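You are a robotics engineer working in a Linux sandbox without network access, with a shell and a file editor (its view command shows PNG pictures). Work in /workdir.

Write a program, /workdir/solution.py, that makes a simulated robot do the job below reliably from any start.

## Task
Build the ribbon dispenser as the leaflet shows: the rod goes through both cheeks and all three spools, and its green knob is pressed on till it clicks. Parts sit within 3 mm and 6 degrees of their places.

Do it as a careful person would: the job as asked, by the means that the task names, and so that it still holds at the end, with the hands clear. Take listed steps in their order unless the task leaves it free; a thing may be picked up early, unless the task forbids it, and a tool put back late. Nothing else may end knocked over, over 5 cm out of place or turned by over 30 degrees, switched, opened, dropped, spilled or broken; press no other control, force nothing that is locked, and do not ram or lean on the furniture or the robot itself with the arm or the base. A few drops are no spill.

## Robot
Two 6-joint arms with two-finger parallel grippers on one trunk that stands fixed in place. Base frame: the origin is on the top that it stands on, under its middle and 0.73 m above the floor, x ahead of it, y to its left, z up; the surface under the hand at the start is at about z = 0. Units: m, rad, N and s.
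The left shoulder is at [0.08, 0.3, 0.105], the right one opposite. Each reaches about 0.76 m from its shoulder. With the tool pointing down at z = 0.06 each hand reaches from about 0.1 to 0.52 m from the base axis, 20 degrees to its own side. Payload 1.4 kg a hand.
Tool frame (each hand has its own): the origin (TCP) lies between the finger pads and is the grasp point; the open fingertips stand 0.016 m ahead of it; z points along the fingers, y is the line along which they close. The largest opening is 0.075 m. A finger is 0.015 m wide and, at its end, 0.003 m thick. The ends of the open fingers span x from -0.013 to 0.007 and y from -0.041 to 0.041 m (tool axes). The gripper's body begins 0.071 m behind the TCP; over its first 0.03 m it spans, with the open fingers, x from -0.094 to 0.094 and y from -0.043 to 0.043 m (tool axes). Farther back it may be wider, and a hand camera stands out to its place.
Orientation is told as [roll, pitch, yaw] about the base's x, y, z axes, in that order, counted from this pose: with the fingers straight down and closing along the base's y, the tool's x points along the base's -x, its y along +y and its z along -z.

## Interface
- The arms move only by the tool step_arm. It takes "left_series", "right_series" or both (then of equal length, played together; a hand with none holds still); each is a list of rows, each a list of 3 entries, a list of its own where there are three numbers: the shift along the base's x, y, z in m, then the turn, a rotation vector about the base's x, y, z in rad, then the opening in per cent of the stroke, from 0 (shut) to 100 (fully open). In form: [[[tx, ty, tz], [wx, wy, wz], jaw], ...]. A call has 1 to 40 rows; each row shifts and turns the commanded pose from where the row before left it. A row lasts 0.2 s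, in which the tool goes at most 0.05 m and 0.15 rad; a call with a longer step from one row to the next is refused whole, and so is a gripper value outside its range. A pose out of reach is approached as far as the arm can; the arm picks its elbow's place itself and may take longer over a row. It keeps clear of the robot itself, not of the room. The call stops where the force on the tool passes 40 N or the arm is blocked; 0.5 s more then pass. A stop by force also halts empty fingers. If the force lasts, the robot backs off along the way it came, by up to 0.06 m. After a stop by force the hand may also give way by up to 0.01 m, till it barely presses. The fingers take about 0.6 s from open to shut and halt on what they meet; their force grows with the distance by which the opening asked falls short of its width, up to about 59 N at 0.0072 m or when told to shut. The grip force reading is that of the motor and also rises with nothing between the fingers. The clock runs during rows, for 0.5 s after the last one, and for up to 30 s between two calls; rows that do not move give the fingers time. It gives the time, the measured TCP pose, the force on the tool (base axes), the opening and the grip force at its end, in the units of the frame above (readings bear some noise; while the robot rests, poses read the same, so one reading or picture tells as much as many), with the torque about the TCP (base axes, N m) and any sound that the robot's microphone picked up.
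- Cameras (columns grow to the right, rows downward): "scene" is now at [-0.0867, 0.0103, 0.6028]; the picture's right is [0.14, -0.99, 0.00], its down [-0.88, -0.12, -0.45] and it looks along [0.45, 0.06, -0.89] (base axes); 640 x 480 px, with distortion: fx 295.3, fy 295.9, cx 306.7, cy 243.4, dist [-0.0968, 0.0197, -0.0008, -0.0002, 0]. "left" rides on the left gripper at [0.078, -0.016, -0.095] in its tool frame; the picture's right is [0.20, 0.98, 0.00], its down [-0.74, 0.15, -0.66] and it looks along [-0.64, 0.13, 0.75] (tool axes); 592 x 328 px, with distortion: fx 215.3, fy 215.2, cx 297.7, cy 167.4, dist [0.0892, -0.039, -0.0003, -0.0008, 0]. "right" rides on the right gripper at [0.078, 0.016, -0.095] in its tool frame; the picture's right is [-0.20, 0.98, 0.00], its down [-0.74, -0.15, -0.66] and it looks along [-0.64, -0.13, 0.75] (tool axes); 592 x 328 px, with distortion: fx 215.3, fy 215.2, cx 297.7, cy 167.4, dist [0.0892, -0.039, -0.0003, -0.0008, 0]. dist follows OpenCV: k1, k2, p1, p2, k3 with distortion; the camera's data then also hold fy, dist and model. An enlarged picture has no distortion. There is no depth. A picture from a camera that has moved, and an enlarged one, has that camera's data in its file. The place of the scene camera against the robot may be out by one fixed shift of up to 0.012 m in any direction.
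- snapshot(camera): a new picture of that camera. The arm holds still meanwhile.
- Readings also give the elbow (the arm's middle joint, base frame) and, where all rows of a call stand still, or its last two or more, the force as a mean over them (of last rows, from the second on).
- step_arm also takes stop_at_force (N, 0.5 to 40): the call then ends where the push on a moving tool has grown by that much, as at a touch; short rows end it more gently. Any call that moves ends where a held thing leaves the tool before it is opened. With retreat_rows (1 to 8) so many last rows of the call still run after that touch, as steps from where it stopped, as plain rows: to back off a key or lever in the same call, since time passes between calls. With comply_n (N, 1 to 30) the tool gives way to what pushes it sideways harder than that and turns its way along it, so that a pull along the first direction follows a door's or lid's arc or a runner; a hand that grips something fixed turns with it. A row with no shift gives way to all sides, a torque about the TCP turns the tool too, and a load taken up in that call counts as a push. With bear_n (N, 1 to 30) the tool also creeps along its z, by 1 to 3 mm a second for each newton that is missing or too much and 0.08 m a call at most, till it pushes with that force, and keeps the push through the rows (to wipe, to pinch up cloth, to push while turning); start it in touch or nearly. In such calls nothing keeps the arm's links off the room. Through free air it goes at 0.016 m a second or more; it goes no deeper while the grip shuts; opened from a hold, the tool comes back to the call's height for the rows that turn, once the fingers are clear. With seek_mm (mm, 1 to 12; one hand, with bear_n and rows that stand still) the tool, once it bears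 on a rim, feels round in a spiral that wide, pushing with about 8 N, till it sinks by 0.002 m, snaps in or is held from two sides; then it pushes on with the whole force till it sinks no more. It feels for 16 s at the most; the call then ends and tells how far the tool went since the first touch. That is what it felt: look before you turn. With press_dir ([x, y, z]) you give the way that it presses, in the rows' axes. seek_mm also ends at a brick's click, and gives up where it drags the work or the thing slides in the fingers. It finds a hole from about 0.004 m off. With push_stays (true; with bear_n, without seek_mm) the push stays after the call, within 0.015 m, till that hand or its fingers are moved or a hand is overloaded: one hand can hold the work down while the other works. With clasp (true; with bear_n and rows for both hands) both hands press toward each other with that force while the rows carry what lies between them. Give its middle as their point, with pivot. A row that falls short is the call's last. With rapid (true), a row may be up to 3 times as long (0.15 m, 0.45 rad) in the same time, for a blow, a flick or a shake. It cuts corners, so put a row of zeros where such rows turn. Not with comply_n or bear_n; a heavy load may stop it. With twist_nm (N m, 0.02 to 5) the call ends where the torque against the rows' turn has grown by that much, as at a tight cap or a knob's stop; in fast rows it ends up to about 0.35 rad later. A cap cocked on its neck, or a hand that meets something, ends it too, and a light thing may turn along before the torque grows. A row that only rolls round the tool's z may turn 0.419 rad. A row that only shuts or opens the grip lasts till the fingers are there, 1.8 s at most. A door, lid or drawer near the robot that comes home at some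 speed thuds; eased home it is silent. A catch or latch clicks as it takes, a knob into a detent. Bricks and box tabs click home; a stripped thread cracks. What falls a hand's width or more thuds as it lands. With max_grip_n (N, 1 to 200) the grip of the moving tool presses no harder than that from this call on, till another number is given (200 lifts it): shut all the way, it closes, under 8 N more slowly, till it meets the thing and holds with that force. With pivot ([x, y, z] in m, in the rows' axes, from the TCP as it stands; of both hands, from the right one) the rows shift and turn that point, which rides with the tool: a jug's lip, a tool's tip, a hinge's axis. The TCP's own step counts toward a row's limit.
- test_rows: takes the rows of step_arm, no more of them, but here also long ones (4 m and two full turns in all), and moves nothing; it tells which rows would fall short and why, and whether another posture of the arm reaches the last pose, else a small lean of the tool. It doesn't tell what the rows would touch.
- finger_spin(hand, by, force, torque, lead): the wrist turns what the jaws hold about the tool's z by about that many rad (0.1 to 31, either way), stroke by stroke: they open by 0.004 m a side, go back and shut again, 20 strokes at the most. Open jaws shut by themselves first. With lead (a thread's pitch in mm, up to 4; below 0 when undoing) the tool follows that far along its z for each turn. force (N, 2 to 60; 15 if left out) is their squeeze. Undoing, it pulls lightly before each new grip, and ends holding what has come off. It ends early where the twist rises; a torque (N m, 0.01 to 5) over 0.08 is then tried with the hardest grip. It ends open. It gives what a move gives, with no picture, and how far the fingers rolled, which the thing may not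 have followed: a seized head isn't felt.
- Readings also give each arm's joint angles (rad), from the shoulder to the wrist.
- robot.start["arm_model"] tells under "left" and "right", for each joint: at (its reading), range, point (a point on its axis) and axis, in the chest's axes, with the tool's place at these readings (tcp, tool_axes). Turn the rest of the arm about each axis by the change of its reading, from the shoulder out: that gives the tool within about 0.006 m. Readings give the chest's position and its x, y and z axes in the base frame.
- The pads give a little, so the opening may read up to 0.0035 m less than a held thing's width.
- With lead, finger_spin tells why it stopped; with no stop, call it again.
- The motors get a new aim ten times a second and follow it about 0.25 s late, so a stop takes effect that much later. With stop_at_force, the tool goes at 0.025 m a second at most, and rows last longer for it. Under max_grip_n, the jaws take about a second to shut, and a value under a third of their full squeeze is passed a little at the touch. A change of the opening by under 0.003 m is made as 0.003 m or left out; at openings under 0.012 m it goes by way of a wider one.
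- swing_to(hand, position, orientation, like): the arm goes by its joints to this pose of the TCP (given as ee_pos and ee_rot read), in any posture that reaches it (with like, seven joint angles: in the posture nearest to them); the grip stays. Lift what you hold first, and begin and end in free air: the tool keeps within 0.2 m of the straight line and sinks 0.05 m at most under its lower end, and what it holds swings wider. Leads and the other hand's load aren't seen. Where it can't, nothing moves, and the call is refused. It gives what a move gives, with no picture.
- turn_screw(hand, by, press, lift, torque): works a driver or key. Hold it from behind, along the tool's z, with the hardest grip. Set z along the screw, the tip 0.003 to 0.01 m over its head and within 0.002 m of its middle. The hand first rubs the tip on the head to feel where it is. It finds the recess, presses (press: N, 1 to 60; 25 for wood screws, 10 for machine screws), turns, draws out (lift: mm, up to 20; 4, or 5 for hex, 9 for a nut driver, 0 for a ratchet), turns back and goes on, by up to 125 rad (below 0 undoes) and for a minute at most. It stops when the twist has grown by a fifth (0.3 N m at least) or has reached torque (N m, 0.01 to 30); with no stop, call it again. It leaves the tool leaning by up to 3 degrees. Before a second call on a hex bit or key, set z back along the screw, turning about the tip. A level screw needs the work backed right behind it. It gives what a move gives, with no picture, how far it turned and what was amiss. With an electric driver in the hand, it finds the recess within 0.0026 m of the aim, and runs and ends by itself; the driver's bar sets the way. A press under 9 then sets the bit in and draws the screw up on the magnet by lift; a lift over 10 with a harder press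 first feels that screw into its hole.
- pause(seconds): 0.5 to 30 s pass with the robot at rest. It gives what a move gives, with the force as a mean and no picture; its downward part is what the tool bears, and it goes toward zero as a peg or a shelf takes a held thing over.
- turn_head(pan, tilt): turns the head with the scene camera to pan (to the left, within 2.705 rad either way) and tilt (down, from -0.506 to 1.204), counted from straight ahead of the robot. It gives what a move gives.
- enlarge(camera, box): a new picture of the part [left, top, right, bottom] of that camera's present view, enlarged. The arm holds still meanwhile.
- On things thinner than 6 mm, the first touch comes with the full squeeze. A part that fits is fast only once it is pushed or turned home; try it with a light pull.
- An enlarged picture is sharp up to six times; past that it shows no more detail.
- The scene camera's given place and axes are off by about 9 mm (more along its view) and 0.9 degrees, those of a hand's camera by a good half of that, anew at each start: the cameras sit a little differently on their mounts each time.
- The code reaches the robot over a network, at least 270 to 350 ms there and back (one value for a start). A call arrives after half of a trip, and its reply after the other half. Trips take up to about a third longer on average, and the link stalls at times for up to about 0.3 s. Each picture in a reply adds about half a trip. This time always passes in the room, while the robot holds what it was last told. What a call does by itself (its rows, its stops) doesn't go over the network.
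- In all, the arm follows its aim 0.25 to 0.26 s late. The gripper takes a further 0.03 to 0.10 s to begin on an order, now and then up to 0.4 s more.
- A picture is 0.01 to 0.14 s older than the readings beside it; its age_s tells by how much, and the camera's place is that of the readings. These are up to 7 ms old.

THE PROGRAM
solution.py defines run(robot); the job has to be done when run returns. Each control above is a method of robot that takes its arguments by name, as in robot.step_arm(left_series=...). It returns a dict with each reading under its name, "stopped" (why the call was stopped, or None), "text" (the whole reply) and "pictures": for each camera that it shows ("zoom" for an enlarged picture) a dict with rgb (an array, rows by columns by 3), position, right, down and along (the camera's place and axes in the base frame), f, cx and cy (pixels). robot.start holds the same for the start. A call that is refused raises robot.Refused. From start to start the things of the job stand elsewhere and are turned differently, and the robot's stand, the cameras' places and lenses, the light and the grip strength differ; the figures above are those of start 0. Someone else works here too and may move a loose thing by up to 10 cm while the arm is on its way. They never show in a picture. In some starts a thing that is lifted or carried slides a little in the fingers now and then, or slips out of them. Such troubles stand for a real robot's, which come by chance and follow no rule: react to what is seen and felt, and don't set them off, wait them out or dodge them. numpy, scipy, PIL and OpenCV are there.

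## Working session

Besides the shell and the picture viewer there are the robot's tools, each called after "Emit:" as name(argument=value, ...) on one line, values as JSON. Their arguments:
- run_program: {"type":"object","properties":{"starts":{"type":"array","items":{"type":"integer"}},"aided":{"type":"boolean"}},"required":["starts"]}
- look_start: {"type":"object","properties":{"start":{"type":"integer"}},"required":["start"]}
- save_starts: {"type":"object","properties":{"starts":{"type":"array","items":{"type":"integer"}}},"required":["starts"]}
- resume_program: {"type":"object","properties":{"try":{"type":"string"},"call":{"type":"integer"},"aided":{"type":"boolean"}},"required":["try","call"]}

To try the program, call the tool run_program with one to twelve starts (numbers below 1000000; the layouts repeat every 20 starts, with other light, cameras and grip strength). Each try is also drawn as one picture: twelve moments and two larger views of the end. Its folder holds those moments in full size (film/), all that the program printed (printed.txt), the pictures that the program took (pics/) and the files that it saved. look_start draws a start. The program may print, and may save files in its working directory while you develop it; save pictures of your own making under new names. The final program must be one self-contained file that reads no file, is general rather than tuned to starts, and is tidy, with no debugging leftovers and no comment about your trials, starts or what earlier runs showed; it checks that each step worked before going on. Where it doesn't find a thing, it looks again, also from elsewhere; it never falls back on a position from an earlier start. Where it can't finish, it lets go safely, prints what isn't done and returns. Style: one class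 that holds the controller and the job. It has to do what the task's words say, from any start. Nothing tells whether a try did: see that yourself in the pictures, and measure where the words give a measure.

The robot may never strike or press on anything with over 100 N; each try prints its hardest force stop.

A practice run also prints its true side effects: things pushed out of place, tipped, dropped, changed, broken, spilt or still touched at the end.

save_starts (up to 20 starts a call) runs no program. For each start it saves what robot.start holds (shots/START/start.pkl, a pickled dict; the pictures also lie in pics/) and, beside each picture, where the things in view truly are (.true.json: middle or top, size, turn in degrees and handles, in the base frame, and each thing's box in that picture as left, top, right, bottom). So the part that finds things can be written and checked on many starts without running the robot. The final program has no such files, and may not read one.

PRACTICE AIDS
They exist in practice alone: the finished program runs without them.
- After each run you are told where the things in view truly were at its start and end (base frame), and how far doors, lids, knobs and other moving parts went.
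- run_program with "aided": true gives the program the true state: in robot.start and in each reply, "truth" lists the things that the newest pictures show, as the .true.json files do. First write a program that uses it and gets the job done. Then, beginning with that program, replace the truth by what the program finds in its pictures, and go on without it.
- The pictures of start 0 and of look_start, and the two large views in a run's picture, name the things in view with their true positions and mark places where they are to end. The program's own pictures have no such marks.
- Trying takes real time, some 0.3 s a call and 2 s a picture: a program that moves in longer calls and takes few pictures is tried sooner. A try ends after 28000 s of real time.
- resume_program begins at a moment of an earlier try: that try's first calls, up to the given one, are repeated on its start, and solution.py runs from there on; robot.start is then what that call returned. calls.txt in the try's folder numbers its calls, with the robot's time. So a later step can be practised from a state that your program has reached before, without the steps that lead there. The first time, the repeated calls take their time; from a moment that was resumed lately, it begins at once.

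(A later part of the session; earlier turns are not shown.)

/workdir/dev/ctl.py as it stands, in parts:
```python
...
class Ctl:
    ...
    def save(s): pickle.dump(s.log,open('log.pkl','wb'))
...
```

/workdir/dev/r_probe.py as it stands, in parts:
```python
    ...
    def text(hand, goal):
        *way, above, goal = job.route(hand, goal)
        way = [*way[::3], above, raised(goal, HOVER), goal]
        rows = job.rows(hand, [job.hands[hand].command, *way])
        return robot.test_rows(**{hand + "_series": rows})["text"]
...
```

```bash
cd /workdir && sed -n 1077,1232p solution.py; awk '$2>600 && $2<740' runs/056_start285/calls.txt | tr '\n' ';'; echo; cat dev/r_res.py
```

```text
# ---------------------------------------------------------------- the robot at work

SETBACKS = (RuntimeError, ValueError, IndexError, cv2.error)     # a step failed, or a picture gave nothing to fit


class DispenserBuilder:
    """Keeps a model of the hands and the parts, fits it to what the cameras see and moves by it."""

    def __init__(self, robot):
        self.robot, self.reading = robot, robot.start
        self.shapes, self.things = all_shapes(), {}
        self.grips = {name: grips(name) for name in ("base", *PLACES)}
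        self.hands, self.cameras, self.lost, self.barred, self.tries = {}, {}, {}, {}, dict.fromkeys(PLACES, 0)
        self.overview, self.clutter, self.rack_drawn, self.clicked = None, None, False, False
        for name in HANDS:
            hand = self.hands[name] = body(name + " hand", None, None, self.read_pose(name), UNSIGHTED)
            hand.arm = arm_model(robot.start["arm_model"][name], robot.start["chest position"])
            hand.links = body(name + " arm", None, None, frame(), FIXED)
            hand.side, hand.errors, hand.sighted = np.sign(hand.local[1, 3]), np.zeros(9), frame()
            hand.command, hand.opening, hand.sag, hand.push = hand.local, STROKE, np.zeros(6), np.zeros(3)
            hand.load = hand.grip = hand.source = hand.roll = None
        for name, picture in robot.start["pictures"].items():
            camera = self.cameras[name] = body(name, None, self.hands.get(name), camera_pose(picture), FIXED)
            camera.picture, camera.table = picture, table_colour(picture["rgb"])
        shoulders = [hand.arm.points[0] for hand in self.hands.values()]
        self.stand = body("stand", stand_shape(shoulders), None, frame(), FIXED)
        self.columns = np.array([np.zeros(3), *shoulders]) * [1, 1, 0]
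        self.follow_readings()

    # ------------------------------------------------------------ readings and motion

    def read_pose(self, hand):
        axes = Rotation.from_euler("xyz", self.reading[hand + "_ee_rot"]).as_matrix() @ DOWN
        return frame(self.reading[hand + "_ee_pos"], axes)

    def angles(self, hand):
        return np.array(self.reading[hand + "_joint angles"])[JOINTS]

    def gap(self, hand):
        return self.reading[hand + "_finger_gap"]

    def error_effect(self, hand, angles):
        """How offsets of the six joints and of the arm's foot move the tool away from its reading."""
        return np.c_[forward(self.hands[hand].arm, angles[None])[1][0], np.eye(6, 3)]

    def follow_readings(self):
        for name, hand in self.hands.items():
            error = self.error_effect(name, self.angles(name)) @ hand.errors
            hand.local = hand.expected = nudge(self.read_pose(name), error)
            travel = np.linalg.norm(twist_to(hand.sighted, hand.local) * np.repeat([3, 0.6], 3))
            hand.slack = UNSIGHTED * min(0.35 + travel, 1)
            hand.shape = hand_shape(self.gap(name), self.cameras[name].local)
            hand.links.shape = arm_shape(hand.arm, self.angles(name))

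    def learn_errors(self, name):
        """Puts what a fit has shown of a hand's true pose down to the errors of its arm."""
        hand, effect = self.hands[name], self.error_effect(name, self.angles(name))
        spread = effect * np.r_[[1.0 * DEG] * 6, [2 * MM] * 3] ** 2
        hand.errors = hand.errors + spread.T @ np.linalg.solve(spread @ effect.T, twist_to(hand.expected, hand.local))
        hand.expected = hand.sighted = hand.local

    def aims(self, hand, poses):
        """The commands at which the tool truly comes to rest in these poses, pushing with the hand's set force."""
        gripper, read = self.hands[hand], poses
        for _ in range(3):
            angles, margin = solve_arm(gripper.arm, read)
            angles[margin < -0.3] = self.angles(hand)
            read = [nudge(pose, -self.error_effect(hand, row) @ gripper.errors) for pose, row in zip(poses, angles)]
        free, jacobian, _ = forward(gripper.arm, angles)
        angles = np.clip(angles + gripper.push @ jacobian[:, :3] / STIFFNESS, *(gripper.arm.limits + [0.04, -0.04]).T)
        strained = forward(gripper.arm, angles)[0]
        return [nudge(pose, twist_to(a, b) - gripper.sag) for pose, a, b in zip(read, free, strained)]

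    def commands(self, hand, path, pace, shake):
        """Commands that lead through these poses at pace metres a row; a fading shake frees the joints' friction."""
        poses = [self.hands[hand].command]
        for goal in self.aims(hand, path) if path else []:
            last, twist = poses[-1], twist_to(poses[-1], goal)
            count = 1 + int(max(np.linalg.norm(twist[:3]) / pace, np.linalg.norm(twist[3:]) / min(0.14, 12 * pace)))
            poses += [nudge(last, twist * (k + 1) / count) for k in range(count)]
        if shake:
            poses += poses[-1:] * 5
            quiver = self.error_effect(hand, self.angles(hand))[:, :6] @ [1, 1, -1, 1, 1, 1] * shake
            sizes = [(-1) ** k * min(k, 1, (len(poses) - 1 - k) / 5) for k in range(len(poses))]
            poses = [nudge(pose, size * quiver) for pose, size in zip(poses, sizes)]
        return poses

    def rows(self, hand, poses):
        steps = [twist_to(*pair).tolist() for pair in zip(poses, poses[1:] or poses)]
        return [[step[:3], step[3:], float(100 * self.hands[hand].opening / STROKE)] for step in steps]

    def move(self, paths, pace=0.03, shake=0.0, **options):
        """Leads one hand or both along their paths; tells whether they went all the way."""
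        series = {}
        for name, path in paths.items():
            poses = self.commands(name, path, pace, shake)
            series[name + "_series"], self.hands[name].command = self.rows(name, poses), poses[-1]
        length = max(map(len, series.values()))
        for rows in series.values():
            rows += [[[0, 0, 0], [0, 0, 0], rows[-1][2]]] * (length - len(rows))
        for first in range(0, length, 40):
            portion = {key: rows[first:first + 40] for key, rows in series.items()}
            self.reading = self.robot.step_arm(**portion, **options)
            short = self.reading["stopped"] or "out of reach" in self.reading["text"]
            if short:
                for name in paths:
                    self.hands[name].command = self.read_pose(name)
                break
        self.follow_readings()
        return not short

    def route(self, hand, goal, height=0.115):
        """Up, over by the joints at a safe height, and down to the goal."""
        arm, start = self.hands[hand].arm, self.hands[hand].local
        ends = []
        for pose in (start, goal):
            lifts = np.linspace(max(height - pose[2, 3], 0), 0, 8)
            angles, margin = solve_arm(arm, [raised(pose, lift) for lift in lifts])
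            ends.append(angles[np.argmax(np.minimum(margin, 0.03))])
        way = forward(arm, np.linspace(*ends, 2 + int(np.abs(ends[1] - ends[0]).max() / 0.13)))[0]
        lowest = np.array([apply(pose, self.bulk(hand, STROKE))[:, 2].min() for pose in way])
        floor = np.minimum(np.linspace(way[0, 2, 3], way[-1, 2, 3], len(way)), height) - 0.02
        return [*map(raised, way, np.maximum(floor - lowest, 0)), goal]

    def meets_body(self, hand, goal, sway=0.0):
        """Whether the arm would meet the robot's body on its way to about this pose, or when it tilts there by sway."""
        key = hand, sway, goal.round(4).tobytes()
        if key not in self.barred:
            inward = unit(min(self.columns - goal[:3, 3] * [1, 1, 0], key=np.linalg.norm))
            *way, above, goal = self.route(hand, nudge(goal, np.r_[6 * MM * inward, 0, 0, 0]))
            way = [*way[::2], above, raised(goal, HOVER), goal]
            way += [nudge(goal, np.r_[0, 0, 0, sway * axis]) for axis in (X, Y, -X, -Y) if sway]
            rows = self.rows(hand, [self.hands[hand].command, *self.aims(hand, way)])
            self.barred[key] = "would meet" in self.robot.test_rows(**{hand + "_series": rows})["text"]
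        return self.barred[key]

    def park(self, *hands):
        paths = {}
        for hand in hands:
            side, shoulder = self.hands[hand].side, self.hands[hand].arm.points[0]
            goal = frame(shoulder * [1, 1, 0] + [0.15, 0.11 * side, 0.13], tool_axes(10 * side, 0))
            if distance(self.hands[hand].local, goal) > 0.02:
                paths[hand] = self.route(hand, goal)
        if paths:
            self.move(paths, 0.045)

    def watch(self, hand):
        """Brings a free hand to where its camera looks along the base from that hand's end."""
        gripper, middle = self.hands[hand], where(self.things["base"])[:3, 3]
        busy = np.clip((self.hands[other_hand(hand)].local[1, 3] - middle[1]) * gripper.side, 0, 0.08)
        spot = np.array([max(middle[0], 0.27), middle[1] + (0.21 + busy) * gripper.side, 0.115])
        goal = frame(spot, tool_axes(heading(middle - spot) / DEG, 25))
        gripper.opening = STROKE
        if distance(gripper.local, goal) > 0.03:
            self.go(hand, self.route(hand, goal), 0.04)

374 601.7 s step_arm;375 602.8 s step_arm;376 603.8 s step_arm;377 605.5 s step_arm;378 612.1 s step_arm;379 612.5 s enlarge;380 613.8 s enlarge;381 614.7 s enlarge;382 615.6 s enlarge;383 616.5 s snapshot;384 617.1 s test_rows;385 624.4 s step_arm;386 626.4 s step_arm;387 626.7 s enlarge;388 627.2 s enlarge;389 630.7 s step_arm;390 632.7 s step_arm;391 633.1 s enlarge;392 637.1 s step_arm;393 638.7 s step_arm;394 641.4 s step_arm;395 643.9 s step_arm;396 645.1 s step_arm;397 647.0 s step_arm;398 648.3 s step_arm;399 649.5 s step_arm;400 650.8 s step_arm;401 652.4 s step_arm;402 654.1 s step_arm;403 655.1 s step_arm;404 656.2 s step_arm;405 657.3 s step_arm;406 658.4 s step_arm;407 662.1 s step_arm;408 663.2 s step_arm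;409 664.4 s step_arm;410 666.2 s step_arm;411 667.3 s step_arm;412 674.2 s step_arm;413 674.6 s enlarge;414 675.9 s enlarge;415 676.8 s enlarge;416 677.7 s enlarge;417 678.6 s snapshot;418 679.1 s snapshot;419 679.7 s enlarge;420 680.5 s enlarge;421 681.5 s enlarge;422 682.8 s enlarge;423 683.7 s enlarge;424 684.6 s enlarge;425 685.5 s snapshot;426 686.0 s test_rows;427 686.4 s test_rows;428 693.6 s step_arm;429 695.7 s step_arm;430 696.0 s enlarge;431 696.5 s enlarge;432 700.0 s step_arm;433 702.1 s step_arm;434 702.4 s enlarge;435 705.0 s step_arm;436 706.3 s step_arm;437 709.0 s step_arm;438 711.2 s step_arm;439 712.5 s step_arm;440 714.3 s step_arm;441 721.4 s step_arm;442 721.8 s test_rows;443 727.5 s step_arm;444 729.6 s step_arm;445 729.9 s enlarge;446 730.4 s enlarge;447 735.7 s step_arm;448 736.1 s enlarge;449 738.8 s step_arm;
MOST_SETBACKS = 4
RUN, START, CALL, LOST = "/workdir/runs/050_start266", 266, 76, "cheek 1"


def run(robot):
    import json
    DEV.calls = CALL
    spy = dev_start(robot)
    now = spy.start
    spy.start = _pickle.load(open(f"/workdir/shots/{START}/start.pkl", "rb"))
    job = DispenserBuilder(spy)
    job.reading = now
    for h in HANDS:
        job.hands[h].command = job.read_pose(h)
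    job.follow_readings()
    job.move({h: [] for h in HANDS})
    job.calibrate_head(0.0)
    for h in HANDS:
        job.calibrate_hand(h)
    job.survey()
    f = RUN + "/pics/016_scene"
    job.overview = make_view(dict(json.load(open(f + ".json")), rgb=cv2.imread(f + ".png")[:, :, ::-1].copy()), job.cameras["scene"])
    cells = table_cells(0)
    job.clutter[np.linalg.norm(cells[..., :2] - [0.174, 0.119], axis=-1) < 0.07] = 0
    job.lose(job.things[LOST])
    add = DispenserBuilder.add_part

    def only(self, name):
        if name != LOST:
            raise KeyError("done")
        add(self, name)
    DispenserBuilder.add_part = only
    dev_work(job)
```

```bash
cd /workdir && sed -n 1480,1512p solution.py; sed -n 1552,1640p solution.py; grep -n "def fetch" -A75 solution.py
```

```text
    # ------------------------------------------------------------ handling parts

    def easiest(self, hand, name, poses, grip, opening, room=MM / 2):
        """Of these poses of a part, the one at which the hand best manages this grip: its cost and its index."""
        arm, tools = self.hands[hand].arm, np.array(poses) @ grip.pose
        lean = np.arcsin(np.abs(tools[:, 2, 1]).clip(0, 1)) / DEG
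        tilt = np.arctan2(-tools[:, 2, 0], -tools[:, 2, 2]) / DEG
        upright = np.flatnonzero((lean < (25 if len(poses) > 2 else 45)) & (np.abs(tilt) < 62))
        if not len(upright):
            return np.inf, None
        angles, margin = solve_arm(arm, [backed(tool, lift) for tool in tools[upright] for lift in (0, HOVER)])
        margin = margin.reshape(-1, 2).min(1)
        points = np.array([apply(tool, self.bulk(hand, opening)) for tool in tools[upright]])
        in_clutter = (on_map(self.clutter, points) - points[..., 2]).max(1)
        cost = np.abs(tilt[upright] - grip.tilt) / 40 + lean[upright] / 15 + 2 * ramp(margin, 0.35, 0.05) ** 2 + \
            0.5 * ramp(angles[::2, 2], 2.2, 2.6) + 3 * ramp(in_clutter, 0, 0.02)
        for k in np.argsort(cost):
            if margin[k] > 0.06 and clearance(points[k], self.apart_from(name)) > room:
                return cost[k], upright[k]
        return np.inf, None

    def bulk(self, hand, opening):
        if (hand, opening) not in self.shapes:
            self.shapes[hand, opening] = hand_points(opening, self.cameras[hand].local)
        return self.shapes[hand, opening]

    def takes(self, name, start, hands, final):
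        """The ways to take a part from this pose; where room is short, the fingers open less and may brush things."""
        starts, ways = equivalents(name, start), []
        for hand in hands:
            for grip in [grip for grip in self.grips[name] if grip.final or not final]:
                for spare, room, extra in ((22, 0.5, 0), (8, -2, 2.5)):
                    opening = min(grip.width + spare * MM, STROKE)

    def set_fingers(self, hand, opening, **options):
        self.hands[hand].opening = opening
        self.move({hand: []}, **options)

    def grasp(self, name, carry):
        """Shuts the fingers on a part, which they centre and square between them."""
        thing, hand, grip = self.things[name], self.hands[carry.hand], carry.grip
        self.set_fingers(carry.hand, 0, max_grip_n=200 if name in ("rod", "knob") else 40)
        if abs(self.gap(carry.hand) - grip.width + MM) > 4 * MM:
            raise RuntimeError(f"the fingers missed the {name}")
        hand.load, hand.grip, hand.source = thing, grip, (thing.parent, thing.local @ carry.turn)
        held = inverse(hand.local) @ where(thing) @ carry.turn
        held = frame(axes=turn_between((held @ grip.pose)[:3, 1], Y)) @ held
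        held[1, 3] -= (held @ grip.pose)[1, 3]
        closing = np.abs(grip.pose[:3, 1]) > 0.5
        turn = np.where(closing, 2 if name == "knob" else 5, grip.play) * [name in (*CHEEKS, "base"), 1, 1]
        attach(thing, hand, hand.local @ held, slack(np.where(closing, 0.5, 3), turn))

    def sight_loose(self, hand, part):
        """Fits a loose part and the hand above it; where that hand's camera disagrees, it finds the part anew."""
        board = min((self.things[name] for name in BOARDS), key=lambda other: distance(other.local, part.local))
        try:
            self.look(["scene", hand], *[board] * (distance(board.local, part.local) < 0.16), part)
            share = share_seen(part, camera=hand)
        except RuntimeError:
            share = 0.0
        if share < 0.5:
            before, view = remember([part]), self.view(hand, corners(part), 0.04)
            quality = fit_loose(view, None, part, self.scene(), part.local[:3, 3])[0]
            if quality > max(share, 0.45):
                lay(part)
            elif share > 0.3:
                restore(before)
            else:
                self.lose(part)
                raise RuntimeError(f"the {part.name} is not where it seemed to be")

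    def pick(self, name, carry):
        """Takes hold of a part. A grip counts as less easy each time it is tried, so that others get their turn.

        The knob's block is wider than the knob, so the fingers narrow above it before they come down."""
        thing, hand, grip = self.things[name], self.hands[carry.hand], carry.grip
        loose, narrow = thing.parent is None and name in PLACES, thing.parent is not None and name == "knob"

        def aim(lift):
            return backed(where(thing) @ carry.turn @ grip.pose, lift)

        def height():
            return twist_to(aim(0), hand.local)[2]

        hand.opening, grip.cost, above = STROKE, grip.cost + (1.2 if loose else 0.4), 6.5 * MM * narrow
        self.go(carry.hand, self.route(carry.hand, aim(HOVER + 0.015)), 0.04)
        self.settle(carry.hand, aim(HOVER + 0.015))
        if loose:
            self.sight_loose(carry.hand, thing)
            if self.easiest(carry.hand, name, [where(thing) @ carry.turn], grip, carry.opening, -5 * MM)[1] is None:
                raise RuntimeError(f"the {name} lies otherwise than it seemed")
        else:
            self.look(["scene", carry.hand], *reversed(lineage(thing)))
        hand.opening = carry.opening
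        self.go(carry.hand, [aim(HOVER), aim(above)], 0.006)
        if narrow:
            self.settle(carry.hand, aim(above), 0.009)
        self.look([carry.hand], lineage(thing)[-1])
        self.go(carry.hand, [aim(above)], 0.006, shake=0.009)
        if narrow:
            self.set_fingers(carry.hand, grip.width + 3 * MM)
            self.go(carry.hand, [aim(0)], 0.002, shake=0.004)
        while not narrow and above > -6 * MM and height() > 1.5 * MM:
            above -= height()
            self.go(carry.hand, [aim(max(above, -8 * MM))], 0.002)
        if height() > 2 * MM:
            self.go(carry.hand, [aim(height() - 1.5 * MM)], 0.002, shake=0.006)
        self.grasp(name, carry)

    def tool_for(self, hand, pose):
        """The tool's pose that brings its load to this pose."""
        return pose @ inverse(self.hands[hand].load.local)

    def release(self, *hands):
        """Eases the hands off their loads, opens them a little and draws them up."""
        self.move({hand: [self.hands[hand].local] for hand in hands}, 0.004)
        for hand in hands:
            self.hands[hand].opening, self.hands[hand].load = min(self.gap(hand) + 0.008, STROKE), None
        self.move({hand: [] for hand in hands})
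        self.move({hand: [backed(self.hands[hand].local, HOVER + 0.01)] for hand in hands}, 0.012)

    # ------------------------------------------------------------ the job
1839:    def fetch(self, name, seat, hands):
1840-        """Picks a part up in a grip that suits this pose in the base's frame; gives the hand and the pose.
1841-
1842-        Where no grip suits both ends, or two tries at a fallen part have failed, the grip is changed on the way."""
1843-        base, part = self.things["base"], self.things[name]
1844-        self.tries[name] += part.parent is None
1845-        regrip = part.parent is None and self.tries[name] % 3 == 0
1846-        for _ in range(3):
1847-            takes, regrip = [] if regrip else self.takes(name, where(part), hands, True), False
1848-            carry = self.best_carry(name, takes, where(base) @ seat, 10 * DEG * (name in CHEEKS))
1849-            if carry:
1850-                seat = inverse(where(base)) @ carry.goal
1851-                self.lift(name, carry)
1852-                return carry.hand, seat
1853-            if name in CHEEKS:
1854-                return self.pass_over(name, seat)
1855-            self.bring_near(name, where(base) @ seat, hands)
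1856-        raise RuntimeError(f"the {name} cannot be taken in a grip that suits its place")
1857-
1858-    def lower_cheek(self, hand, holder, seat):
1859-        """Sets one corner of the tab into the slot, feeling across for it, then rights the cheek and pushes it home."""
1860-        corner = frame(np.array([0, 20, -HOLE - TAB]) * MM)
1861-        goal, outward = where(holder) @ seat @ corner, np.sign(seat[0, 3] * seat[0, 0])
1862-
1863-        def poses(*stops):
1864-            return [self.tool_for(hand, goal @ frame(np.array([x * outward, y, z]) * MM, rot(-X * lean * DEG))
1865-                                  @ inverse(corner)) for x, y, z, lean in stops]
1866-
1867-        self.go(hand, poses((1.5, -3, 28, 9)), 0.005)
1868-        for across in (0.5, -1.2, 2, -2.5):
1869-            self.go(hand, poses((across, -3, 14, 9), (across, -3, 5.5, 9)), 0.002, shake=0.008)
1870-            if (inverse(goal) @ where(self.hands[hand].load) @ corner)[2, 3] < 8 * MM:
1871-                break
1872-        home = poses((0, 3.5, 6, 9), (0, 3.5, 5, 3), (0, 3, 1, 1), (0, -2, -3, -1), (0, 0, -3, 0))
1873-        self.go(hand, home, 0.0015, shake=0.008)
1874-
1875-    def insert(self, hand, holder, seat, cameras):
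1876-        """Sets a cheek into a slot or a spool into its bay, and lets it go once it is seen to sit there."""
1877-        load = self.hands[hand].load
1878-        self.go(hand, self.route(hand, self.tool_for(hand, raised(where(holder) @ seat, HOVER + 0.005)), 0.14))
1879-        if other_hand(hand) in cameras:
1880-            self.watch(other_hand(hand))
1881-        for _ in range(5):
1882-            self.settle(hand, self.tool_for(hand, raised(where(holder) @ seat, HOVER)))
1883-            self.look(cameras, holder, load)
1884-            if load.name in CHEEKS:
1885-                self.lower_cheek(hand, holder, seat)
1886-            else:
1887-                path = [self.tool_for(hand, raised(where(holder) @ seat, up * MM)) for up in (25, -2.5)]
1888-                self.go(hand, path, 0.003, shake=0.008)
1889-            self.go(hand, [self.hands[hand].local], 0.004)
1890-            self.look(cameras, holder, load)
1891-            miss = twist_to(where(holder) @ seat, where(load))
1892-            settles = load.name in SPOOLS and np.linalg.norm(miss[:2]) < 1.5 * MM and miss[2] < 6 * MM
1893-            if settles or np.linalg.norm(miss[:3]) < 3 * MM and miss[2] < 1.5 * MM:
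1894-                attach(load, holder, where(holder) @ seat, SEATED[load.name])
1895-                return self.release(hand)
1896-        raise RuntimeError(f"the {load.name} does not go into its place")
1897-
1898-    def rod_at(self, tip, aside=(0, 0)):
1899-        """The right tool's pose that holds the rod's tip at this x and this far aside from the axis (mm).
1900-
1901-        The head is kept a little high: the near cheek rises with it, where a low head would lever the tip up."""
1902-        swing = rot(np.cross(-X, [0, aside[0], aside[1] - 1.5]) * MM / ROD)
1903-        place = frame((tip * MM + ROD, 0, AXIS + 2.2 * MM), swing @ self.hands["right"].roll)
1904-        return self.tool_for("right", where(self.things["base"]) @ place)
1905-
1906-    def rod_tip(self):
1907-        """Where the rod's tip is: along the dispenser's axis and off it (mm)."""
1908-        return (apply(self.in_base("rod"), -ROD * X) - AXIS * Z) / MM
1909-
1910-    def slide(self, hand, pose_at, start, end, aside):
1911-        """Leads a hand along the dispenser's axis in short steps, so that it keeps its line."""
1912-        for x in np.linspace(start, end, 2 + int(abs(end - start) / 3))[1:]:
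1913-            self.settle(hand, pose_at(x, aside), 0.0)
1914-
```

```bash
cd /workdir && sed -n 818,935p solution.py; awk '$2>835 && $2<950' runs/055_start277/calls.txt | tr '\n' ';'
```

```text
# ---------------------------------------------------------------- arms

HANDS = ("left", "right")
CAMERAS = ("scene", *HANDS)
JOINTS = [0, 1, 3, 4, 5, 6]
STROKE = 0.075
STIFFNESS = np.array([80, 80, 80, 10, 10, 10])     # of the joints, N m / rad


def other_hand(hand):
    return HANDS[hand == "left"]


def tool_axes(yaw, tilt):
    """Fingers down, then leant away from the hand's camera by tilt, then turned about the vertical (degrees)."""
    return rot(Z * yaw * DEG) @ rot(-Y * tilt * DEG) @ DOWN


def arm_model(model, chest):
    return SimpleNamespace(rest=np.array(model["at"])[JOINTS], limits=np.array(model["range"])[JOINTS],
                           points=np.array(model["point"])[JOINTS] + chest, axes=unit(np.array(model["axis"])[JOINTS]),
                           tool=frame(np.array(model["tcp"]) + chest, rot(rotvec(np.array(model["tool_axes"]).T))))


def forward(arm, angles):
    """Tool poses, Jacobians and joint places for rows of joint angles."""
    moved = np.tile(np.eye(4), (len(angles), 1, 1))
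    points, axes = [], []
    for point, axis, turn in zip(arm.points, arm.axes, (angles - arm.rest).T):
        points.append(moved[:, :3, :3] @ point + moved[:, :3, 3])
        axes.append(moved[:, :3, :3] @ axis)
        joint = np.tile(np.eye(4), (len(angles), 1, 1))
        joint[:, :3, :3] = rot(turn[:, None] * axis)
        joint[:, :3, 3] = point - joint[:, :3, :3] @ point
        moved = moved @ joint
    tool, points, axes = moved @ arm.tool, np.stack(points, 1), np.stack(axes, 1)
    return tool, np.concatenate([np.cross(axes, tool[:, None, :3, 3] - points), axes], 2).transpose(0, 2, 1), points


def solve_arm(arm, poses):
    """Joint angles for tool poses, and how far each set stays inside its limits (below 0: out of reach)."""
    poses = np.reshape(poses, (-1, 4, 4))
    wrists = poses[:, :3, :3] @ apply(inverse(arm.tool), arm.points[4]) + poses[:, :3, 3]
    bearing = heading((wrists - arm.points[0]).T) - heading(arm.points[4] - arm.points[0])
    angles = np.tile(arm.rest, (len(poses), 1))
    angles[:, 0] += bearing * np.sign(arm.axes[0, 2])
    left_over = forward(arm, angles)[0][:, :3, :3].transpose(0, 2, 1) @ poses[:, :3, :3]
    roll = np.arctan2(left_over[:, 1, 0] - left_over[:, 0, 1], left_over[:, 0, 0] + left_over[:, 1, 1])
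    angles[:, 5] += roll * np.sign(arm.axes[5] @ arm.tool[:3, 2])
    for _ in range(16):
        tool, jacobian, _ = forward(arm, angles)
        miss = np.c_[poses[:, :3, 3] - tool[:, :3, 3], rotvec(poses[:, :3, :3] @ tool[:, :3, :3].transpose(0, 2, 1))]
        if np.abs(miss).max() < 1e-5:
            break
        across = jacobian.transpose(0, 2, 1)
        step = np.linalg.solve(across @ jacobian + 1e-5 * np.eye(6), across @ miss[..., None])[..., 0]
        angles += step * np.minimum(1, 0.4 / (np.abs(step).max(1, keepdims=True) + 1e-9))
    angles[:, 5] = wrap(angles[:, 5])
    margin = np.minimum(angles - arm.limits[:, 0], arm.limits[:, 1] - angles).min(1)
    margin = np.min([margin, angles[:, 2] - 0.38, angles[:, 1] + 0.78], 0)
    return angles, np.where(np.abs(miss).max(1) < 1e-3, margin, -1.0)


def arm_shape(arm, angles):
    """Shoulder, upper arm and forearm in the world's frame."""
    points = forward(arm, angles[None])[2][0] / MM
    points = [points[0] * [1, 1, 0], *points[1:5]]
    ball = 34 * np.vstack([np.eye(3), -np.eye(3)]) @ rot(Z * (heading(points[3] - points[0]) + np.pi / 4)).T
    return union(*[solid(np.vstack([a + ball, b + ball]), "other", False) for a, b in zip(points, points[1:])])


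def clearance(points, scene):
    """How near any of these points comes to the table or to a thing."""
    nearest = points[:, 2].min()
    for thing in scene:
        local = apply(inverse(where(thing)), points)
        for part in thing.shape.solids:
            near = local[np.linalg.norm(local - part.middle, axis=1) < part.radius + max(nearest, 0)]
            if len(near):
                nearest = min(nearest, (near @ part.planes[:, :3].T + part.planes[:, 3]).max(1).min())
    return nearest


# ---------------------------------------------------------------- where parts wait and where they go

FIXED = slack(0, 0)
ON_TABLE = slack((3, 3, 0.2), (0.1, 0.1, 2))
SHIFTED = slack((10, 10, 0), (0, 0, 5))
IN_SLOT = slack(0.4, (0.7, 2, 0.7))
IN_BAY = slack(0.5, (0, 1, 1))
IN_TROUGH = slack((5, 1, 1), (0, 2, 2))
IN_HOLES = slack((3, 0.5, 0.5), (0, 0.3, 0.3))
ROD_GUIDED = slack((1.2, 0.5, 0.5), (0, 0.7, 0.2))
TUMBLED = slack(3, 10)
UNSIGHTED = slack(8, 3)
MOST_SAG = slack((5, 5, 12), 1.5)
WAITING = {"cheek 1": ("rack", (26, 0, 15 + HOLE), IN_SLOT), "cheek 2": ("rack", (-26, 0, 15 + HOLE), IN_SLOT),
           "red": ("spool rest", (56, 0, 36), IN_TROUGH), "yellow": ("spool rest", (-60, 0, 36), IN_TROUGH),
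           "blue": ("spool rest", (-4, 0, 36), IN_TROUGH), "rod": ("rod rest", (79, 25, 23), IN_TROUGH),
           "knob": ("rod rest", (-70, -24, 22.3), IN_TROUGH)}
PLACES = {"cheek 1": -SLOT, "cheek 2": SLOT, **{colour: bay * MM for colour, (_, bay) in SPOOLS.items()},
          "rod": 0.081, "knob": -0.083}
SEATED = {name: IN_SLOT if name in CHEEKS else IN_BAY if name in SPOOLS else IN_HOLES for name in PLACES}
MOST_STEPS, MOST_SETBACKS, MOST_REPEATS = 30, 14, 5
WORK_SPOT, WORK_YAW = np.array([0.22, 0.02]), -90 * DEG
MEETING_SPOT = np.array([0.29, 0.0, 0.17])
HOVER = 0.035
BARRED_ZONES = np.array([0.11, 0.15, 0.15])     # no hand gets nearer to the head's pole or to the two shoulders
# For a search: the arm's swing to its own side, its reach, the hand's yaw, and whether the scene camera looks too.
LOOKOUTS = ((40, 0.17, -55, False), (-15, 0.18, -15, False), (-50, 0.17, 45, True), (-65, 0.19, -65, False),
            (-35, 0.3, -35, True))
HOLES = ((75, 63), (54, 42), (23, 11), (-14, -26), (-57, -69))     # the rod's tip before and behind each (mm)
PECKS = ((0, 0), (0, 0), (0, -1.3), (0, 1.3), (-1.3, 0), (1.3, 0), (0, -2.8), (0, 2.8), (-2.8, 0), (2.8, 0))


def raised(pose, height):
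    return nudge(pose, [0, 0, height, 0, 0, 0])

484 836.3 s step_arm;485 837.4 s step_arm;486 838.5 s step_arm;487 839.5 s step_arm;488 840.6 s step_arm;489 841.7 s step_arm;490 842.7 s step_arm;491 843.7 s step_arm;492 844.8 s step_arm;493 845.1 s enlarge;494 845.6 s enlarge;495 848.3 s step_arm;496 849.4 s step_arm;497 850.5 s step_arm;498 851.6 s step_arm;499 852.6 s step_arm;500 853.0 s enlarge;501 853.4 s enlarge;502 856.0 s step_arm;503 857.0 s step_arm;504 858.1 s step_arm;505 859.1 s step_arm;506 860.2 s step_arm;507 861.3 s step_arm;508 862.4 s step_arm;509 863.5 s step_arm;510 864.5 s step_arm;511 865.6 s step_arm;512 866.6 s step_arm;513 866.9 s enlarge;514 867.4 s enlarge;515 870.0 s step_arm;516 871.1 s step_arm;517 872.2 s step_arm;518 873.3 s step_arm;519 874.4 s step_arm;520 874.7 s enlarge;521 875.2 s enlarge;522 879.0 s step_arm;523 880.0 s step_arm;524 881.1 s step_arm;525 882.1 s step_arm;526 883.2 s step_arm;527 883.5 s enlarge;528 884.0 s enlarge;529 887.6 s step_arm;530 888.9 s step_arm;531 890.5 s step_arm;532 896.1 s step_arm;533 896.5 s enlarge;534 897.8 s enlarge;535 898.9 s enlarge;536 899.7 s enlarge;537 900.7 s snapshot;538 901.3 s test_rows;539 901.6 s test_rows;540 908.5 s step_arm;541 910.5 s step_arm;542 910.9 s enlarge;543 911.4 s enlarge;544 914.9 s step_arm;545 917.0 s step_arm;546 917.3 s enlarge;547 921.4 s step_arm;548 922.9 s step_arm;549 925.6 s step_arm;550 927.9 s step_arm;551 929.3 s step_arm;552 931.2 s step_arm;553 938.4 s step_arm;554 938.9 s test_rows;555 944.5 s step_arm;556 946.5 s step_arm;557 946.9 s enlarge;558 947.4 s enlarge;
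```

```bash
cd /workdir && cmp solution.py bak/final_ctx14_a.py && cat > solution.py <<'E'
def run(robot):
    print(robot.start["stopped"])
    print(robot.start["text"][:1400])
    robot.snapshot(camera="left")
    robot.snapshot(camera="scene")
E
grep -n "def lift" -A22 bak/final_ctx14_a.py; grep -n "def bring_near" -A40 bak/final_ctx14_a.py
```

```text
1736:    def lift(self, name, carry):
1737-        self.park(other_hand(carry.hand))
1738-        self.pick(name, carry)
1739-        self.go(carry.hand, [raised(self.hands[carry.hand].local, 0.02)], 0.005)
1740-
1741-    def set_down(self, hand, holder, place):
1742-        """Lowers the hand's load to a place on a holder or on the table till it bears there, and lets it go."""
1743-        load = self.hands[hand].load
1744-        self.go(hand, self.route(hand, self.tool_for(hand, raised(where(holder) @ place, HOVER)), 0.13))
1745-        self.settle(hand, self.tool_for(hand, raised(where(holder) @ place, HOVER - 0.01)))
1746-        if holder is not None:
1747-            self.look(["scene", hand], holder, load)
1748-        pose = where(holder) @ place
1749-        for up in np.arange(9, -16, -3) * MM:
1750-            self.go(hand, [self.tool_for(hand, raised(pose, up))], 0.003)
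1751-            if where(load)[2, 3] > pose[2, 3] + up + 3 * MM:
1752-                break
1753-        attach(load, holder, pose, IN_TROUGH)
1754-        if holder is None:
1755-            lay(load)
1756-        self.release(hand)
1757-
1758-    def bring_near(self, name, goal, hands):
1758:    def bring_near(self, name, goal, hands):
1759-        """Puts a part where one of these hands can take it in a grip that suits its goal, or else nearer to that."""
1760-        self.park(*HANDS)
1761-        takes, plans = self.takes(name, where(self.things[name]), HANDS, False), []
1762-        for rank, (holder, place) in zip(range(150), self.stations(name)):
1763-            carry = self.best_carry(name, takes, where(holder) @ place)
1764-            if carry:
1765-                onward = self.best_carry(name, self.takes(name, carry.goal, hands, True), goal)
1766-                cost = carry.cost + (onward.cost if onward else 100) + 2 * (holder is None) + 0.02 * rank
1767-                plans.append((cost, carry, holder))
1768-            if sum(plan[0] < 100 for plan in plans) == 10:
1769-                break
1770-        if not plans:
1771-            raise RuntimeError(f"the {name} is out of reach")
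1772-        _, carry, holder = min(plans, key=lambda plan: plan[0])
1773-        self.lift(name, carry)
1774-        self.set_down(carry.hand, holder, inverse(where(holder)) @ carry.goal)
1775-        self.take_stock()
1776-
1777-    def best_pass(self, name, goal):
1778-        """The easiest way to lift a part with one hand and pass it to the other in a grip that suits its goal."""
1779-        passes = []
1780-        for hand, giver in self.hands.items():
1781-            taker, tools = self.hands[other_hand(hand)], meetings(giver.side)
1782-            margins = solve_arm(giver.arm, tools)[1]
1783-            tools, margins = tools[margins > 0.2], margins[margins > 0.2]
1784-            onwards = [SimpleNamespace(**{**vars(onward), "turn": turn}) for turn in equivalents(name, frame())
1785-                       for onward in self.takes(name, goal, [other_hand(hand)], True)]
1786-            for take in self.takes(name, where(self.things[name]), [hand], False):
1787-                shape = hand_shape(take.grip.width + 0.008, self.cameras[hand].local)
1788-                fingers = body(hand, shape, None, frame(Z), None)
1789-                for onward in onwards:
1790-                    between = inverse(take.grip.pose) @ onward.turn @ onward.grip.pose
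1791-                    room = clearance(apply(frame(Z) @ between, self.bulk(onward.hand, onward.opening)), [fingers])
1792-                    if room > 3 * MM:
1793-                        margin = np.minimum(margins, solve_arm(taker.arm, tools @ between)[1])
1794-                        facing = np.minimum(-tools[:, 1, 2] * giver.side, (tools @ between)[:, 1, 2] * giver.side)
1795-                        cost = 4 * ramp(margin, 0.6, 0) ** 2 + 100 * (margin < 0.15) - 3 * facing
1796-                        cost += 2 * ramp(room, 0.015, 0) + take.cost + 2 * onward.cost
1797-                        passes.append((cost.min(), take, onward, tools[cost.argmin()]))
1798-        for _, take, onward, meeting in sorted(passes, key=lambda way: way[0]):
```

Emit:
resume_program(try="056_start285", call=397)

```text
start 285: the program ran to its end; ended at 648 s after 2 calls; force stops 0; side effects: rb knob is still touched; picture: runs/057_start285/film.png
truly, at the start (base frame, m): dispenser base middle [0.238, -0.103, 0.018], turned 35.0 degrees; red ribbon spool middle [0.425, 0.031, 0.036], turned 102.0 degrees; yellow ribbon spool middle [0.401, 0.145, 0.036], turned 102.0 degrees; blue ribbon spool middle [0.412, 0.09, 0.036], turned 102.0 degrees; dispenser cheek middle [0.158, 0.177, 0.037], turned -19.0 degrees; dispenser cheek middle [0.207, 0.161, 0.037], turned -19.0 degrees; dispenser rod middle [0.333, -0.335, 0.023], turned -76.0 degrees; end knob middle [0.271, -0.272, 0.022], turned 107.0 degrees; letter l type block middle [0.365, 0.283, 0.012], turned -77.0 degrees; letter a type block middle [0.343, 0.353, 0.012], turned -73.0 degrees; rod rest middle [0.308, -0.337, 0.012], turned -79.0 degrees; lock wedge middle [0.275, 0.281, 0.011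], turned -79.0 degrees; letter t type block middle [0.264, 0.351, 0.012], turned -98.0 degrees; letter u type block middle [0.391, 0.454, 0.012], turned -159.0 degrees; spool rest middle [0.413, 0.086, 0.009], turned -78.0 degrees; letter h type block middle [0.395, 0.544, 0.012], turned -95.0 degrees
truly, at the end (base frame, m): dispenser base middle [0.218, 0.007, 0.018], turned -90.0 degrees; yellow ribbon spool middle [0.218, 0.001, 0.048], turned 180.0 degrees; blue ribbon spool middle [0.218, -0.032, 0.048], turned 0.0 degrees; dispenser cheek middle [0.218, -0.059, 0.04], turned 90.0 degrees; dispenser rod middle [0.218, -0.001, 0.048], turned 180.0 degrees; end knob middle [0.273, -0.271, 0.041], turned -36.0 degrees; rod rest middle [0.31, -0.337, 0.012], turned -79.0 degrees; dispenser leaflet middle [0.6, -0.084, 0.133], turned -92.0 degrees; spool rest middle [0.413, 0.086, 0.009], turned -78.0 degrees; slotted rack middle [0.181, 0.169, 0.008], turned -109.0 degrees
None
t: 647.0
left_ee_pos: [0.2626, -0.2659, 0.0642]
left_ee_rot: [0.372, -0.6, -1.538]
left_ft_force: [-0.3, 1.0, -0.6]
left_moment: [-0.03, -0.01, 0.03]
left_finger_gap: 0.0218
left_grasp_force: 55.4
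left_joint angles: [1.306, 0.976, 0.0, 0.747, 0.759, 1.806, -0.195]
left_elbow: [0.123, 0.0699, 0.2529]
right_ee_pos: [0.2159, -0.4054, 0.1322]
right_ee_rot: [0.058, -0.06, -0.192]
right_ft_force: [1.1, 0.2, 0.6]
right_moment: [0.0, 0.0, -0.02]
right_finger_gap: 0.0385
right_grasp_force: 0.0
right_joint angles: [-0.574, -0.195, 0.0, 1.963, 1.339, 1.494, -0.382]
right_elbow: [0.0339, -0.2832, 0.3639]
left joints allow a turn about the tool's z of: [1.92, -2.269]
chest position: [-0.0002, -0.0, 0.105]
chest axes: [[1.0, 0.0, 0.0], [0.0, 1.0, 0.0], [0.0, 0.0, 1.0]]
head pan, tilt: [-0.002, 0.927]
```

Emit:
resume_program(try="055_start277", call=191)

```text
start 277: the program ran to its end; ended at 364 s after 2 calls; force stops 0; side effects: rb blue is still touched; picture: runs/058_start277/film.png
truly, at the start (base frame, m): dispenser base middle [0.194, -0.047, 0.018], turned 149.0 degrees; red ribbon spool middle [0.41, 0.089, 0.036], turned 84.0 degrees; yellow ribbon spool middle [0.423, 0.204, 0.036], turned 84.0 degrees; blue ribbon spool middle [0.417, 0.149, 0.036], turned 84.0 degrees; dispenser cheek middle [0.172, 0.18, 0.037], turned 23.0 degrees; dispenser cheek middle [0.22, 0.2, 0.037], turned 23.0 degrees; dispenser rod middle [0.324, -0.315, 0.023], turned -77.0 degrees; end knob middle [0.264, -0.251, 0.022], turned 106.0 degrees; letter l type block middle [0.386, 0.299, 0.012], turned -82.0 degrees; letter a type block middle [0.371, 0.371, 0.012], turned -78.0 degrees; lock wedge middle [0.297, 0.305, 0.011], turned -84.0 degrees; rod rest middle [0.299, -0.316, 0.012], turned -81.0 degrees; letter t type block middle [0.291, 0.376, 0.012], turned -103.0 degrees; spool rest middle [0.416, 0.145, 0.009], turned -96.0 degrees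; letter u type block middle [0.427, 0.467, 0.012], turned -164.0 degrees; dispenser leaflet middle [0.585, -0.135, 0.133], turned -98.0 degrees
truly, at the end (base frame, m): dispenser base middle [0.223, 0.026, 0.018], turned -92.0 degrees; red ribbon spool middle [0.224, 0.06, 0.048], turned 178.0 degrees; yellow ribbon spool middle [0.22, 0.007, 0.047], turned 108.0 degrees; blue ribbon spool middle [0.418, 0.151, 0.039], turned 176.0 degrees; dispenser cheek middle [0.222, -0.04, 0.04], turned 88.0 degrees; dispenser cheek middle [0.225, 0.092, 0.04], turned 88.0 degrees; dispenser rod middle [0.324, -0.315, 0.023], turned -77.0 degrees; end knob middle [0.264, -0.251, 0.022], turned 106.0 degrees; spool rest middle [0.416, 0.145, 0.009], turned -96.0 degrees; letter l type block middle [0.386, 0.299, 0.012], turned -82.0 degrees; rod rest middle [0.299, -0.316, 0.012], turned -81.0 degrees; lock wedge middle [0.297, 0.305, 0.011], turned -84.0 degrees; slotted rack middle [0.196, 0.19, 0.008], turned -67.0 degrees; letter a type block middle [0.371, 0.371, 0.012], turned -78.0 degrees; letter t type block middle [0.291, 0.376, 0.012], turned -103.0 degrees; letter u type block middle [0.427, 0.467, 0.012], turned -164.0 degrees
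None
t: 362.9
left_ee_pos: [0.4128, 0.1483, 0.079]
left_ee_rot: [-0.059, -0.227, -0.138]
left_ft_force: [-1.1, 0.8, -1.4]
left_moment: [0.0, -0.02, 0.01]
left_finger_gap: 0.0174
left_grasp_force: 34.2
left_joint angles: [0.379, 0.384, 0.0, 1.536, 0.988, 1.567, 0.234]
left_elbow: [0.171, 0.2562, 0.3501]
right_ee_pos: [0.2101, -0.4083, 0.1298]
right_ee_rot: [0.023, 0.004, -0.185]
right_ft_force: [0.4, -0.4, 0.8]
right_moment: [0.0, 0.0, 0.0]
right_finger_gap: 0.075
right_grasp_force: 0.0
right_joint angles: [-0.557, -0.166, 0.0, 1.96, 1.361, 1.552, -0.372]
right_elbow: [0.04, -0.2871, 0.365]
left joints allow a turn about the tool's z of: [2.269, -1.745]
chest position: [0.0, 0.0001, 0.1049]
chest axes: [[1.0, 0.0, 0.0], [0.0, 1.0, 0.0], [0.0, 0.0, 1.0]]
head pan, tilt: [0.002, 0.906]
```

```bash
cd /workdir && cp bak/final_ctx14_a.py solution.py && cmp solution.py runs/056_start291/solution.py && echo restored
```

```text
restored
```

```bash
cd /workdir && cat > solution.py <<'E'
def run(robot):
    print(robot.start["stopped"])
    print("\n".join(l for l in robot.start["text"].splitlines() if not l.startswith(("chest", "head", "right_f", "right_m", "right_g"))))
    robot.snapshot(camera="left")
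    robot.snapshot(camera="scene")
E
```

```text
(no output)
```

Emit:
resume_program(try="056_start285", call=398)

```text
start 285: the program ran to its end; ended at 649 s after 2 calls; force stops 0; side effects: rb knob is still touched; picture: runs/059_start285/film.png
truly, at the start (base frame, m): dispenser base middle [0.238, -0.103, 0.018], turned 35.0 degrees; red ribbon spool middle [0.425, 0.031, 0.036], turned 102.0 degrees; yellow ribbon spool middle [0.401, 0.145, 0.036], turned 102.0 degrees; blue ribbon spool middle [0.412, 0.09, 0.036], turned 102.0 degrees; dispenser cheek middle [0.158, 0.177, 0.037], turned -19.0 degrees; dispenser cheek middle [0.207, 0.161, 0.037], turned -19.0 degrees; dispenser rod middle [0.333, -0.335, 0.023], turned -76.0 degrees; end knob middle [0.271, -0.272, 0.022], turned 107.0 degrees; letter l type block middle [0.365, 0.283, 0.012], turned -77.0 degrees; letter a type block middle [0.343, 0.353, 0.012], turned -73.0 degrees; rod rest middle [0.308, -0.337, 0.012], turned -79.0 degrees; lock wedge middle [0.275, 0.281, 0.011], turned -79.0 degrees; letter t type block middle [0.264, 0.351, 0.012], turned -98.0 degrees; letter u type block middle [0.391, 0.454, 0.012], turned -159.0 degrees; spool rest middle [0.413, 0.086, 0.009], turned -78.0 degrees; letter h type block middle [0.395, 0.544, 0.012], turned -95.0 degrees
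truly, at the end (base frame, m): dispenser base middle [0.218, 0.007, 0.018], turned -90.0 degrees; yellow ribbon spool middle [0.218, 0.001, 0.048], turned 180.0 degrees; blue ribbon spool middle [0.218, -0.032, 0.048], turned 0.0 degrees; dispenser cheek middle [0.218, -0.059, 0.04], turned 90.0 degrees; dispenser rod middle [0.218, -0.001, 0.048], turned 180.0 degrees; end knob middle [0.272, -0.271, 0.087], turned 46.0 degrees; rod rest middle [0.31, -0.337, 0.012], turned -79.0 degrees; dispenser leaflet middle [0.6, -0.084, 0.133], turned -92.0 degrees; spool rest middle [0.413, 0.086, 0.009], turned -78.0 degrees
None
t: 648.3
left_ee_pos: [0.2631, -0.2648, 0.1103]
left_ee_rot: [0.373, -0.604, -1.538]
left_ft_force: [-1.2, 3.8, -0.6]
left_moment: [-0.06, -0.02, 0.05]
left_finger_gap: 0.0218
left_grasp_force: 55.4
left_joint angles: [1.304, 1.087, 0.0, 0.346, 1.045, 1.805, -0.197]
left_elbow: [0.127, 0.0549, 0.2279]
left hand out of reach, approached as far as the arm can: row 2 (row 2: the arm can't take that pose from this posture; short by 0.007 m and 0.0 rad)
right_ee_pos: [0.2159, -0.4054, 0.1322]
right_ee_rot: [0.058, -0.06, -0.194]
right_joint angles: [-0.574, -0.195, 0.0, 1.963, 1.339, 1.494, -0.382]
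right_elbow: [0.0339, -0.2832, 0.3639]
left joints allow a turn about the tool's z of: [0.349, -0.524]
```

Emit:
resume_program(try="055_start277", call=181)

```text
start 277: the program ran to its end; ended at 346 s after 2 calls; force stops 0; side effects: rb blue is still touched; picture: runs/060_start277/film.png
truly, at the start (base frame, m): dispenser base middle [0.194, -0.047, 0.018], turned 149.0 degrees; red ribbon spool middle [0.41, 0.089, 0.036], turned 84.0 degrees; yellow ribbon spool middle [0.423, 0.204, 0.036], turned 84.0 degrees; blue ribbon spool middle [0.417, 0.149, 0.036], turned 84.0 degrees; dispenser cheek middle [0.172, 0.18, 0.037], turned 23.0 degrees; dispenser cheek middle [0.22, 0.2, 0.037], turned 23.0 degrees; dispenser rod middle [0.324, -0.315, 0.023], turned -77.0 degrees; end knob middle [0.264, -0.251, 0.022], turned 106.0 degrees; letter l type block middle [0.386, 0.299, 0.012], turned -82.0 degrees; letter a type block middle [0.371, 0.371, 0.012], turned -78.0 degrees; lock wedge middle [0.297, 0.305, 0.011], turned -84.0 degrees; rod rest middle [0.299, -0.316, 0.012], turned -81.0 degrees; letter t type block middle [0.291, 0.376, 0.012], turned -103.0 degrees; spool rest middle [0.416, 0.145, 0.009], turned -96.0 degrees; letter u type block middle [0.427, 0.467, 0.012], turned -164.0 degrees; dispenser leaflet middle [0.585, -0.135, 0.133], turned -98.0 degrees
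truly, at the end (base frame, m): dispenser base middle [0.225, 0.02, 0.018], turned -91.0 degrees; red ribbon spool middle [0.226, 0.055, 0.048], turned 179.0 degrees; yellow ribbon spool middle [0.224, 0.007, 0.052], turned 105.0 degrees; blue ribbon spool middle [0.246, -0.02, 0.095], turned -48.0 degrees; dispenser cheek middle [0.224, -0.046, 0.04], turned 89.0 degrees; dispenser cheek middle [0.226, 0.086, 0.04], turned 89.0 degrees; dispenser rod middle [0.324, -0.315, 0.023], turned -77.0 degrees; end knob middle [0.264, -0.251, 0.022], turned 106.0 degrees; rod rest middle [0.299, -0.316, 0.012], turned -81.0 degrees; slotted rack middle [0.196, 0.19, 0.008], turned -67.0 degrees; spool rest middle [0.416, 0.145, 0.009], turned -96.0 degrees; lock wedge middle [0.297, 0.305, 0.011], turned -84.0 degrees; dispenser leaflet middle [0.585, -0.135, 0.133], turned -98.0 degrees; letter l type block middle [0.386, 0.299, 0.012], turned -82.0 degrees; letter t type block middle [0.291, 0.376, 0.012], turned -103.0 degrees; letter a type block middle [0.371, 0.371, 0.012], turned -78.0 degrees
None
t: 344.5
left_ee_pos: [0.2289, -0.0308, 0.1386]
left_ee_rot: [-0.124, -0.293, -0.009]
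left_ft_force: [1.9, 2.7, 14.2]
left_moment: [0.28, -0.03, -0.03]
left_finger_gap: 0.0174
left_grasp_force: 34.2
left_joint angles: [1.086, 0.234, 0.0, 1.501, 1.155, 1.766, 1.033]
left_elbow: [0.098, 0.2282, 0.3621]
right_ee_pos: [0.2108, -0.4077, 0.1279]
right_ee_rot: [0.025, 0.007, -0.178]
right_joint angles: [-0.553, -0.162, 0.0, 1.965, 1.354, 1.55, -0.375]
right_elbow: [0.041, -0.2881, 0.366]
left joints allow a turn about the tool's z of: [3.316, -0.873]
```

```bash
cd /workdir && cp bak/final_ctx14_a.py solution.py && cmp solution.py runs/056_start291/solution.py && echo restored; ls runs/059_start285/pics runs/060_start277/pics
```

```text
restored
runs/059_start285/pics:
448_left.json
448_left.png
449_scene.json
449_scene.png

runs/060_start277/pics:
217_left.json
217_left.png
218_scene.json
218_scene.png
```

```bash
cd /workdir && python3 - <<'E'
import glob
from PIL import Image, ImageDraw
fs=['runs/060_start277/pics/217_left.png','runs/060_start277/pics/218_scene.png']
z=sorted(glob.glob('runs/055_start277/pics/*.png'))
import os
print([os.path.basename(f) for f in z if 185<int(os.path.basename(f)[:3])<235])
fs+=[f for f in z if 196<int(os.path.basename(f)[:3])<232]
W,H=480,330
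n=len(fs)
m=Image.new('RGB',(W*4,H*((n+3)//4)))
for i,f in enumerate(fs):
    im=Image.open(f).convert('RGB'); im.thumbnail((W,H))
    ImageDraw.Draw(im).text((4,4),f[5:8]+' '+os.path.basename(f),fill='red')
    m.paste(im,(i%4*W,i//4*H))
m.save('dev/m277.png')
E
```

```text
['186_zoom.png', '187_zoom.png', '188_zoom.png', '194_zoom.png', '195_zoom.png', '196_zoom.png', '197_zoom.png', '198_scene.png', '203_zoom.png', '204_zoom.png', '206_zoom.png', '220_zoom.png', '221_zoom.png', '234_zoom.png']
```

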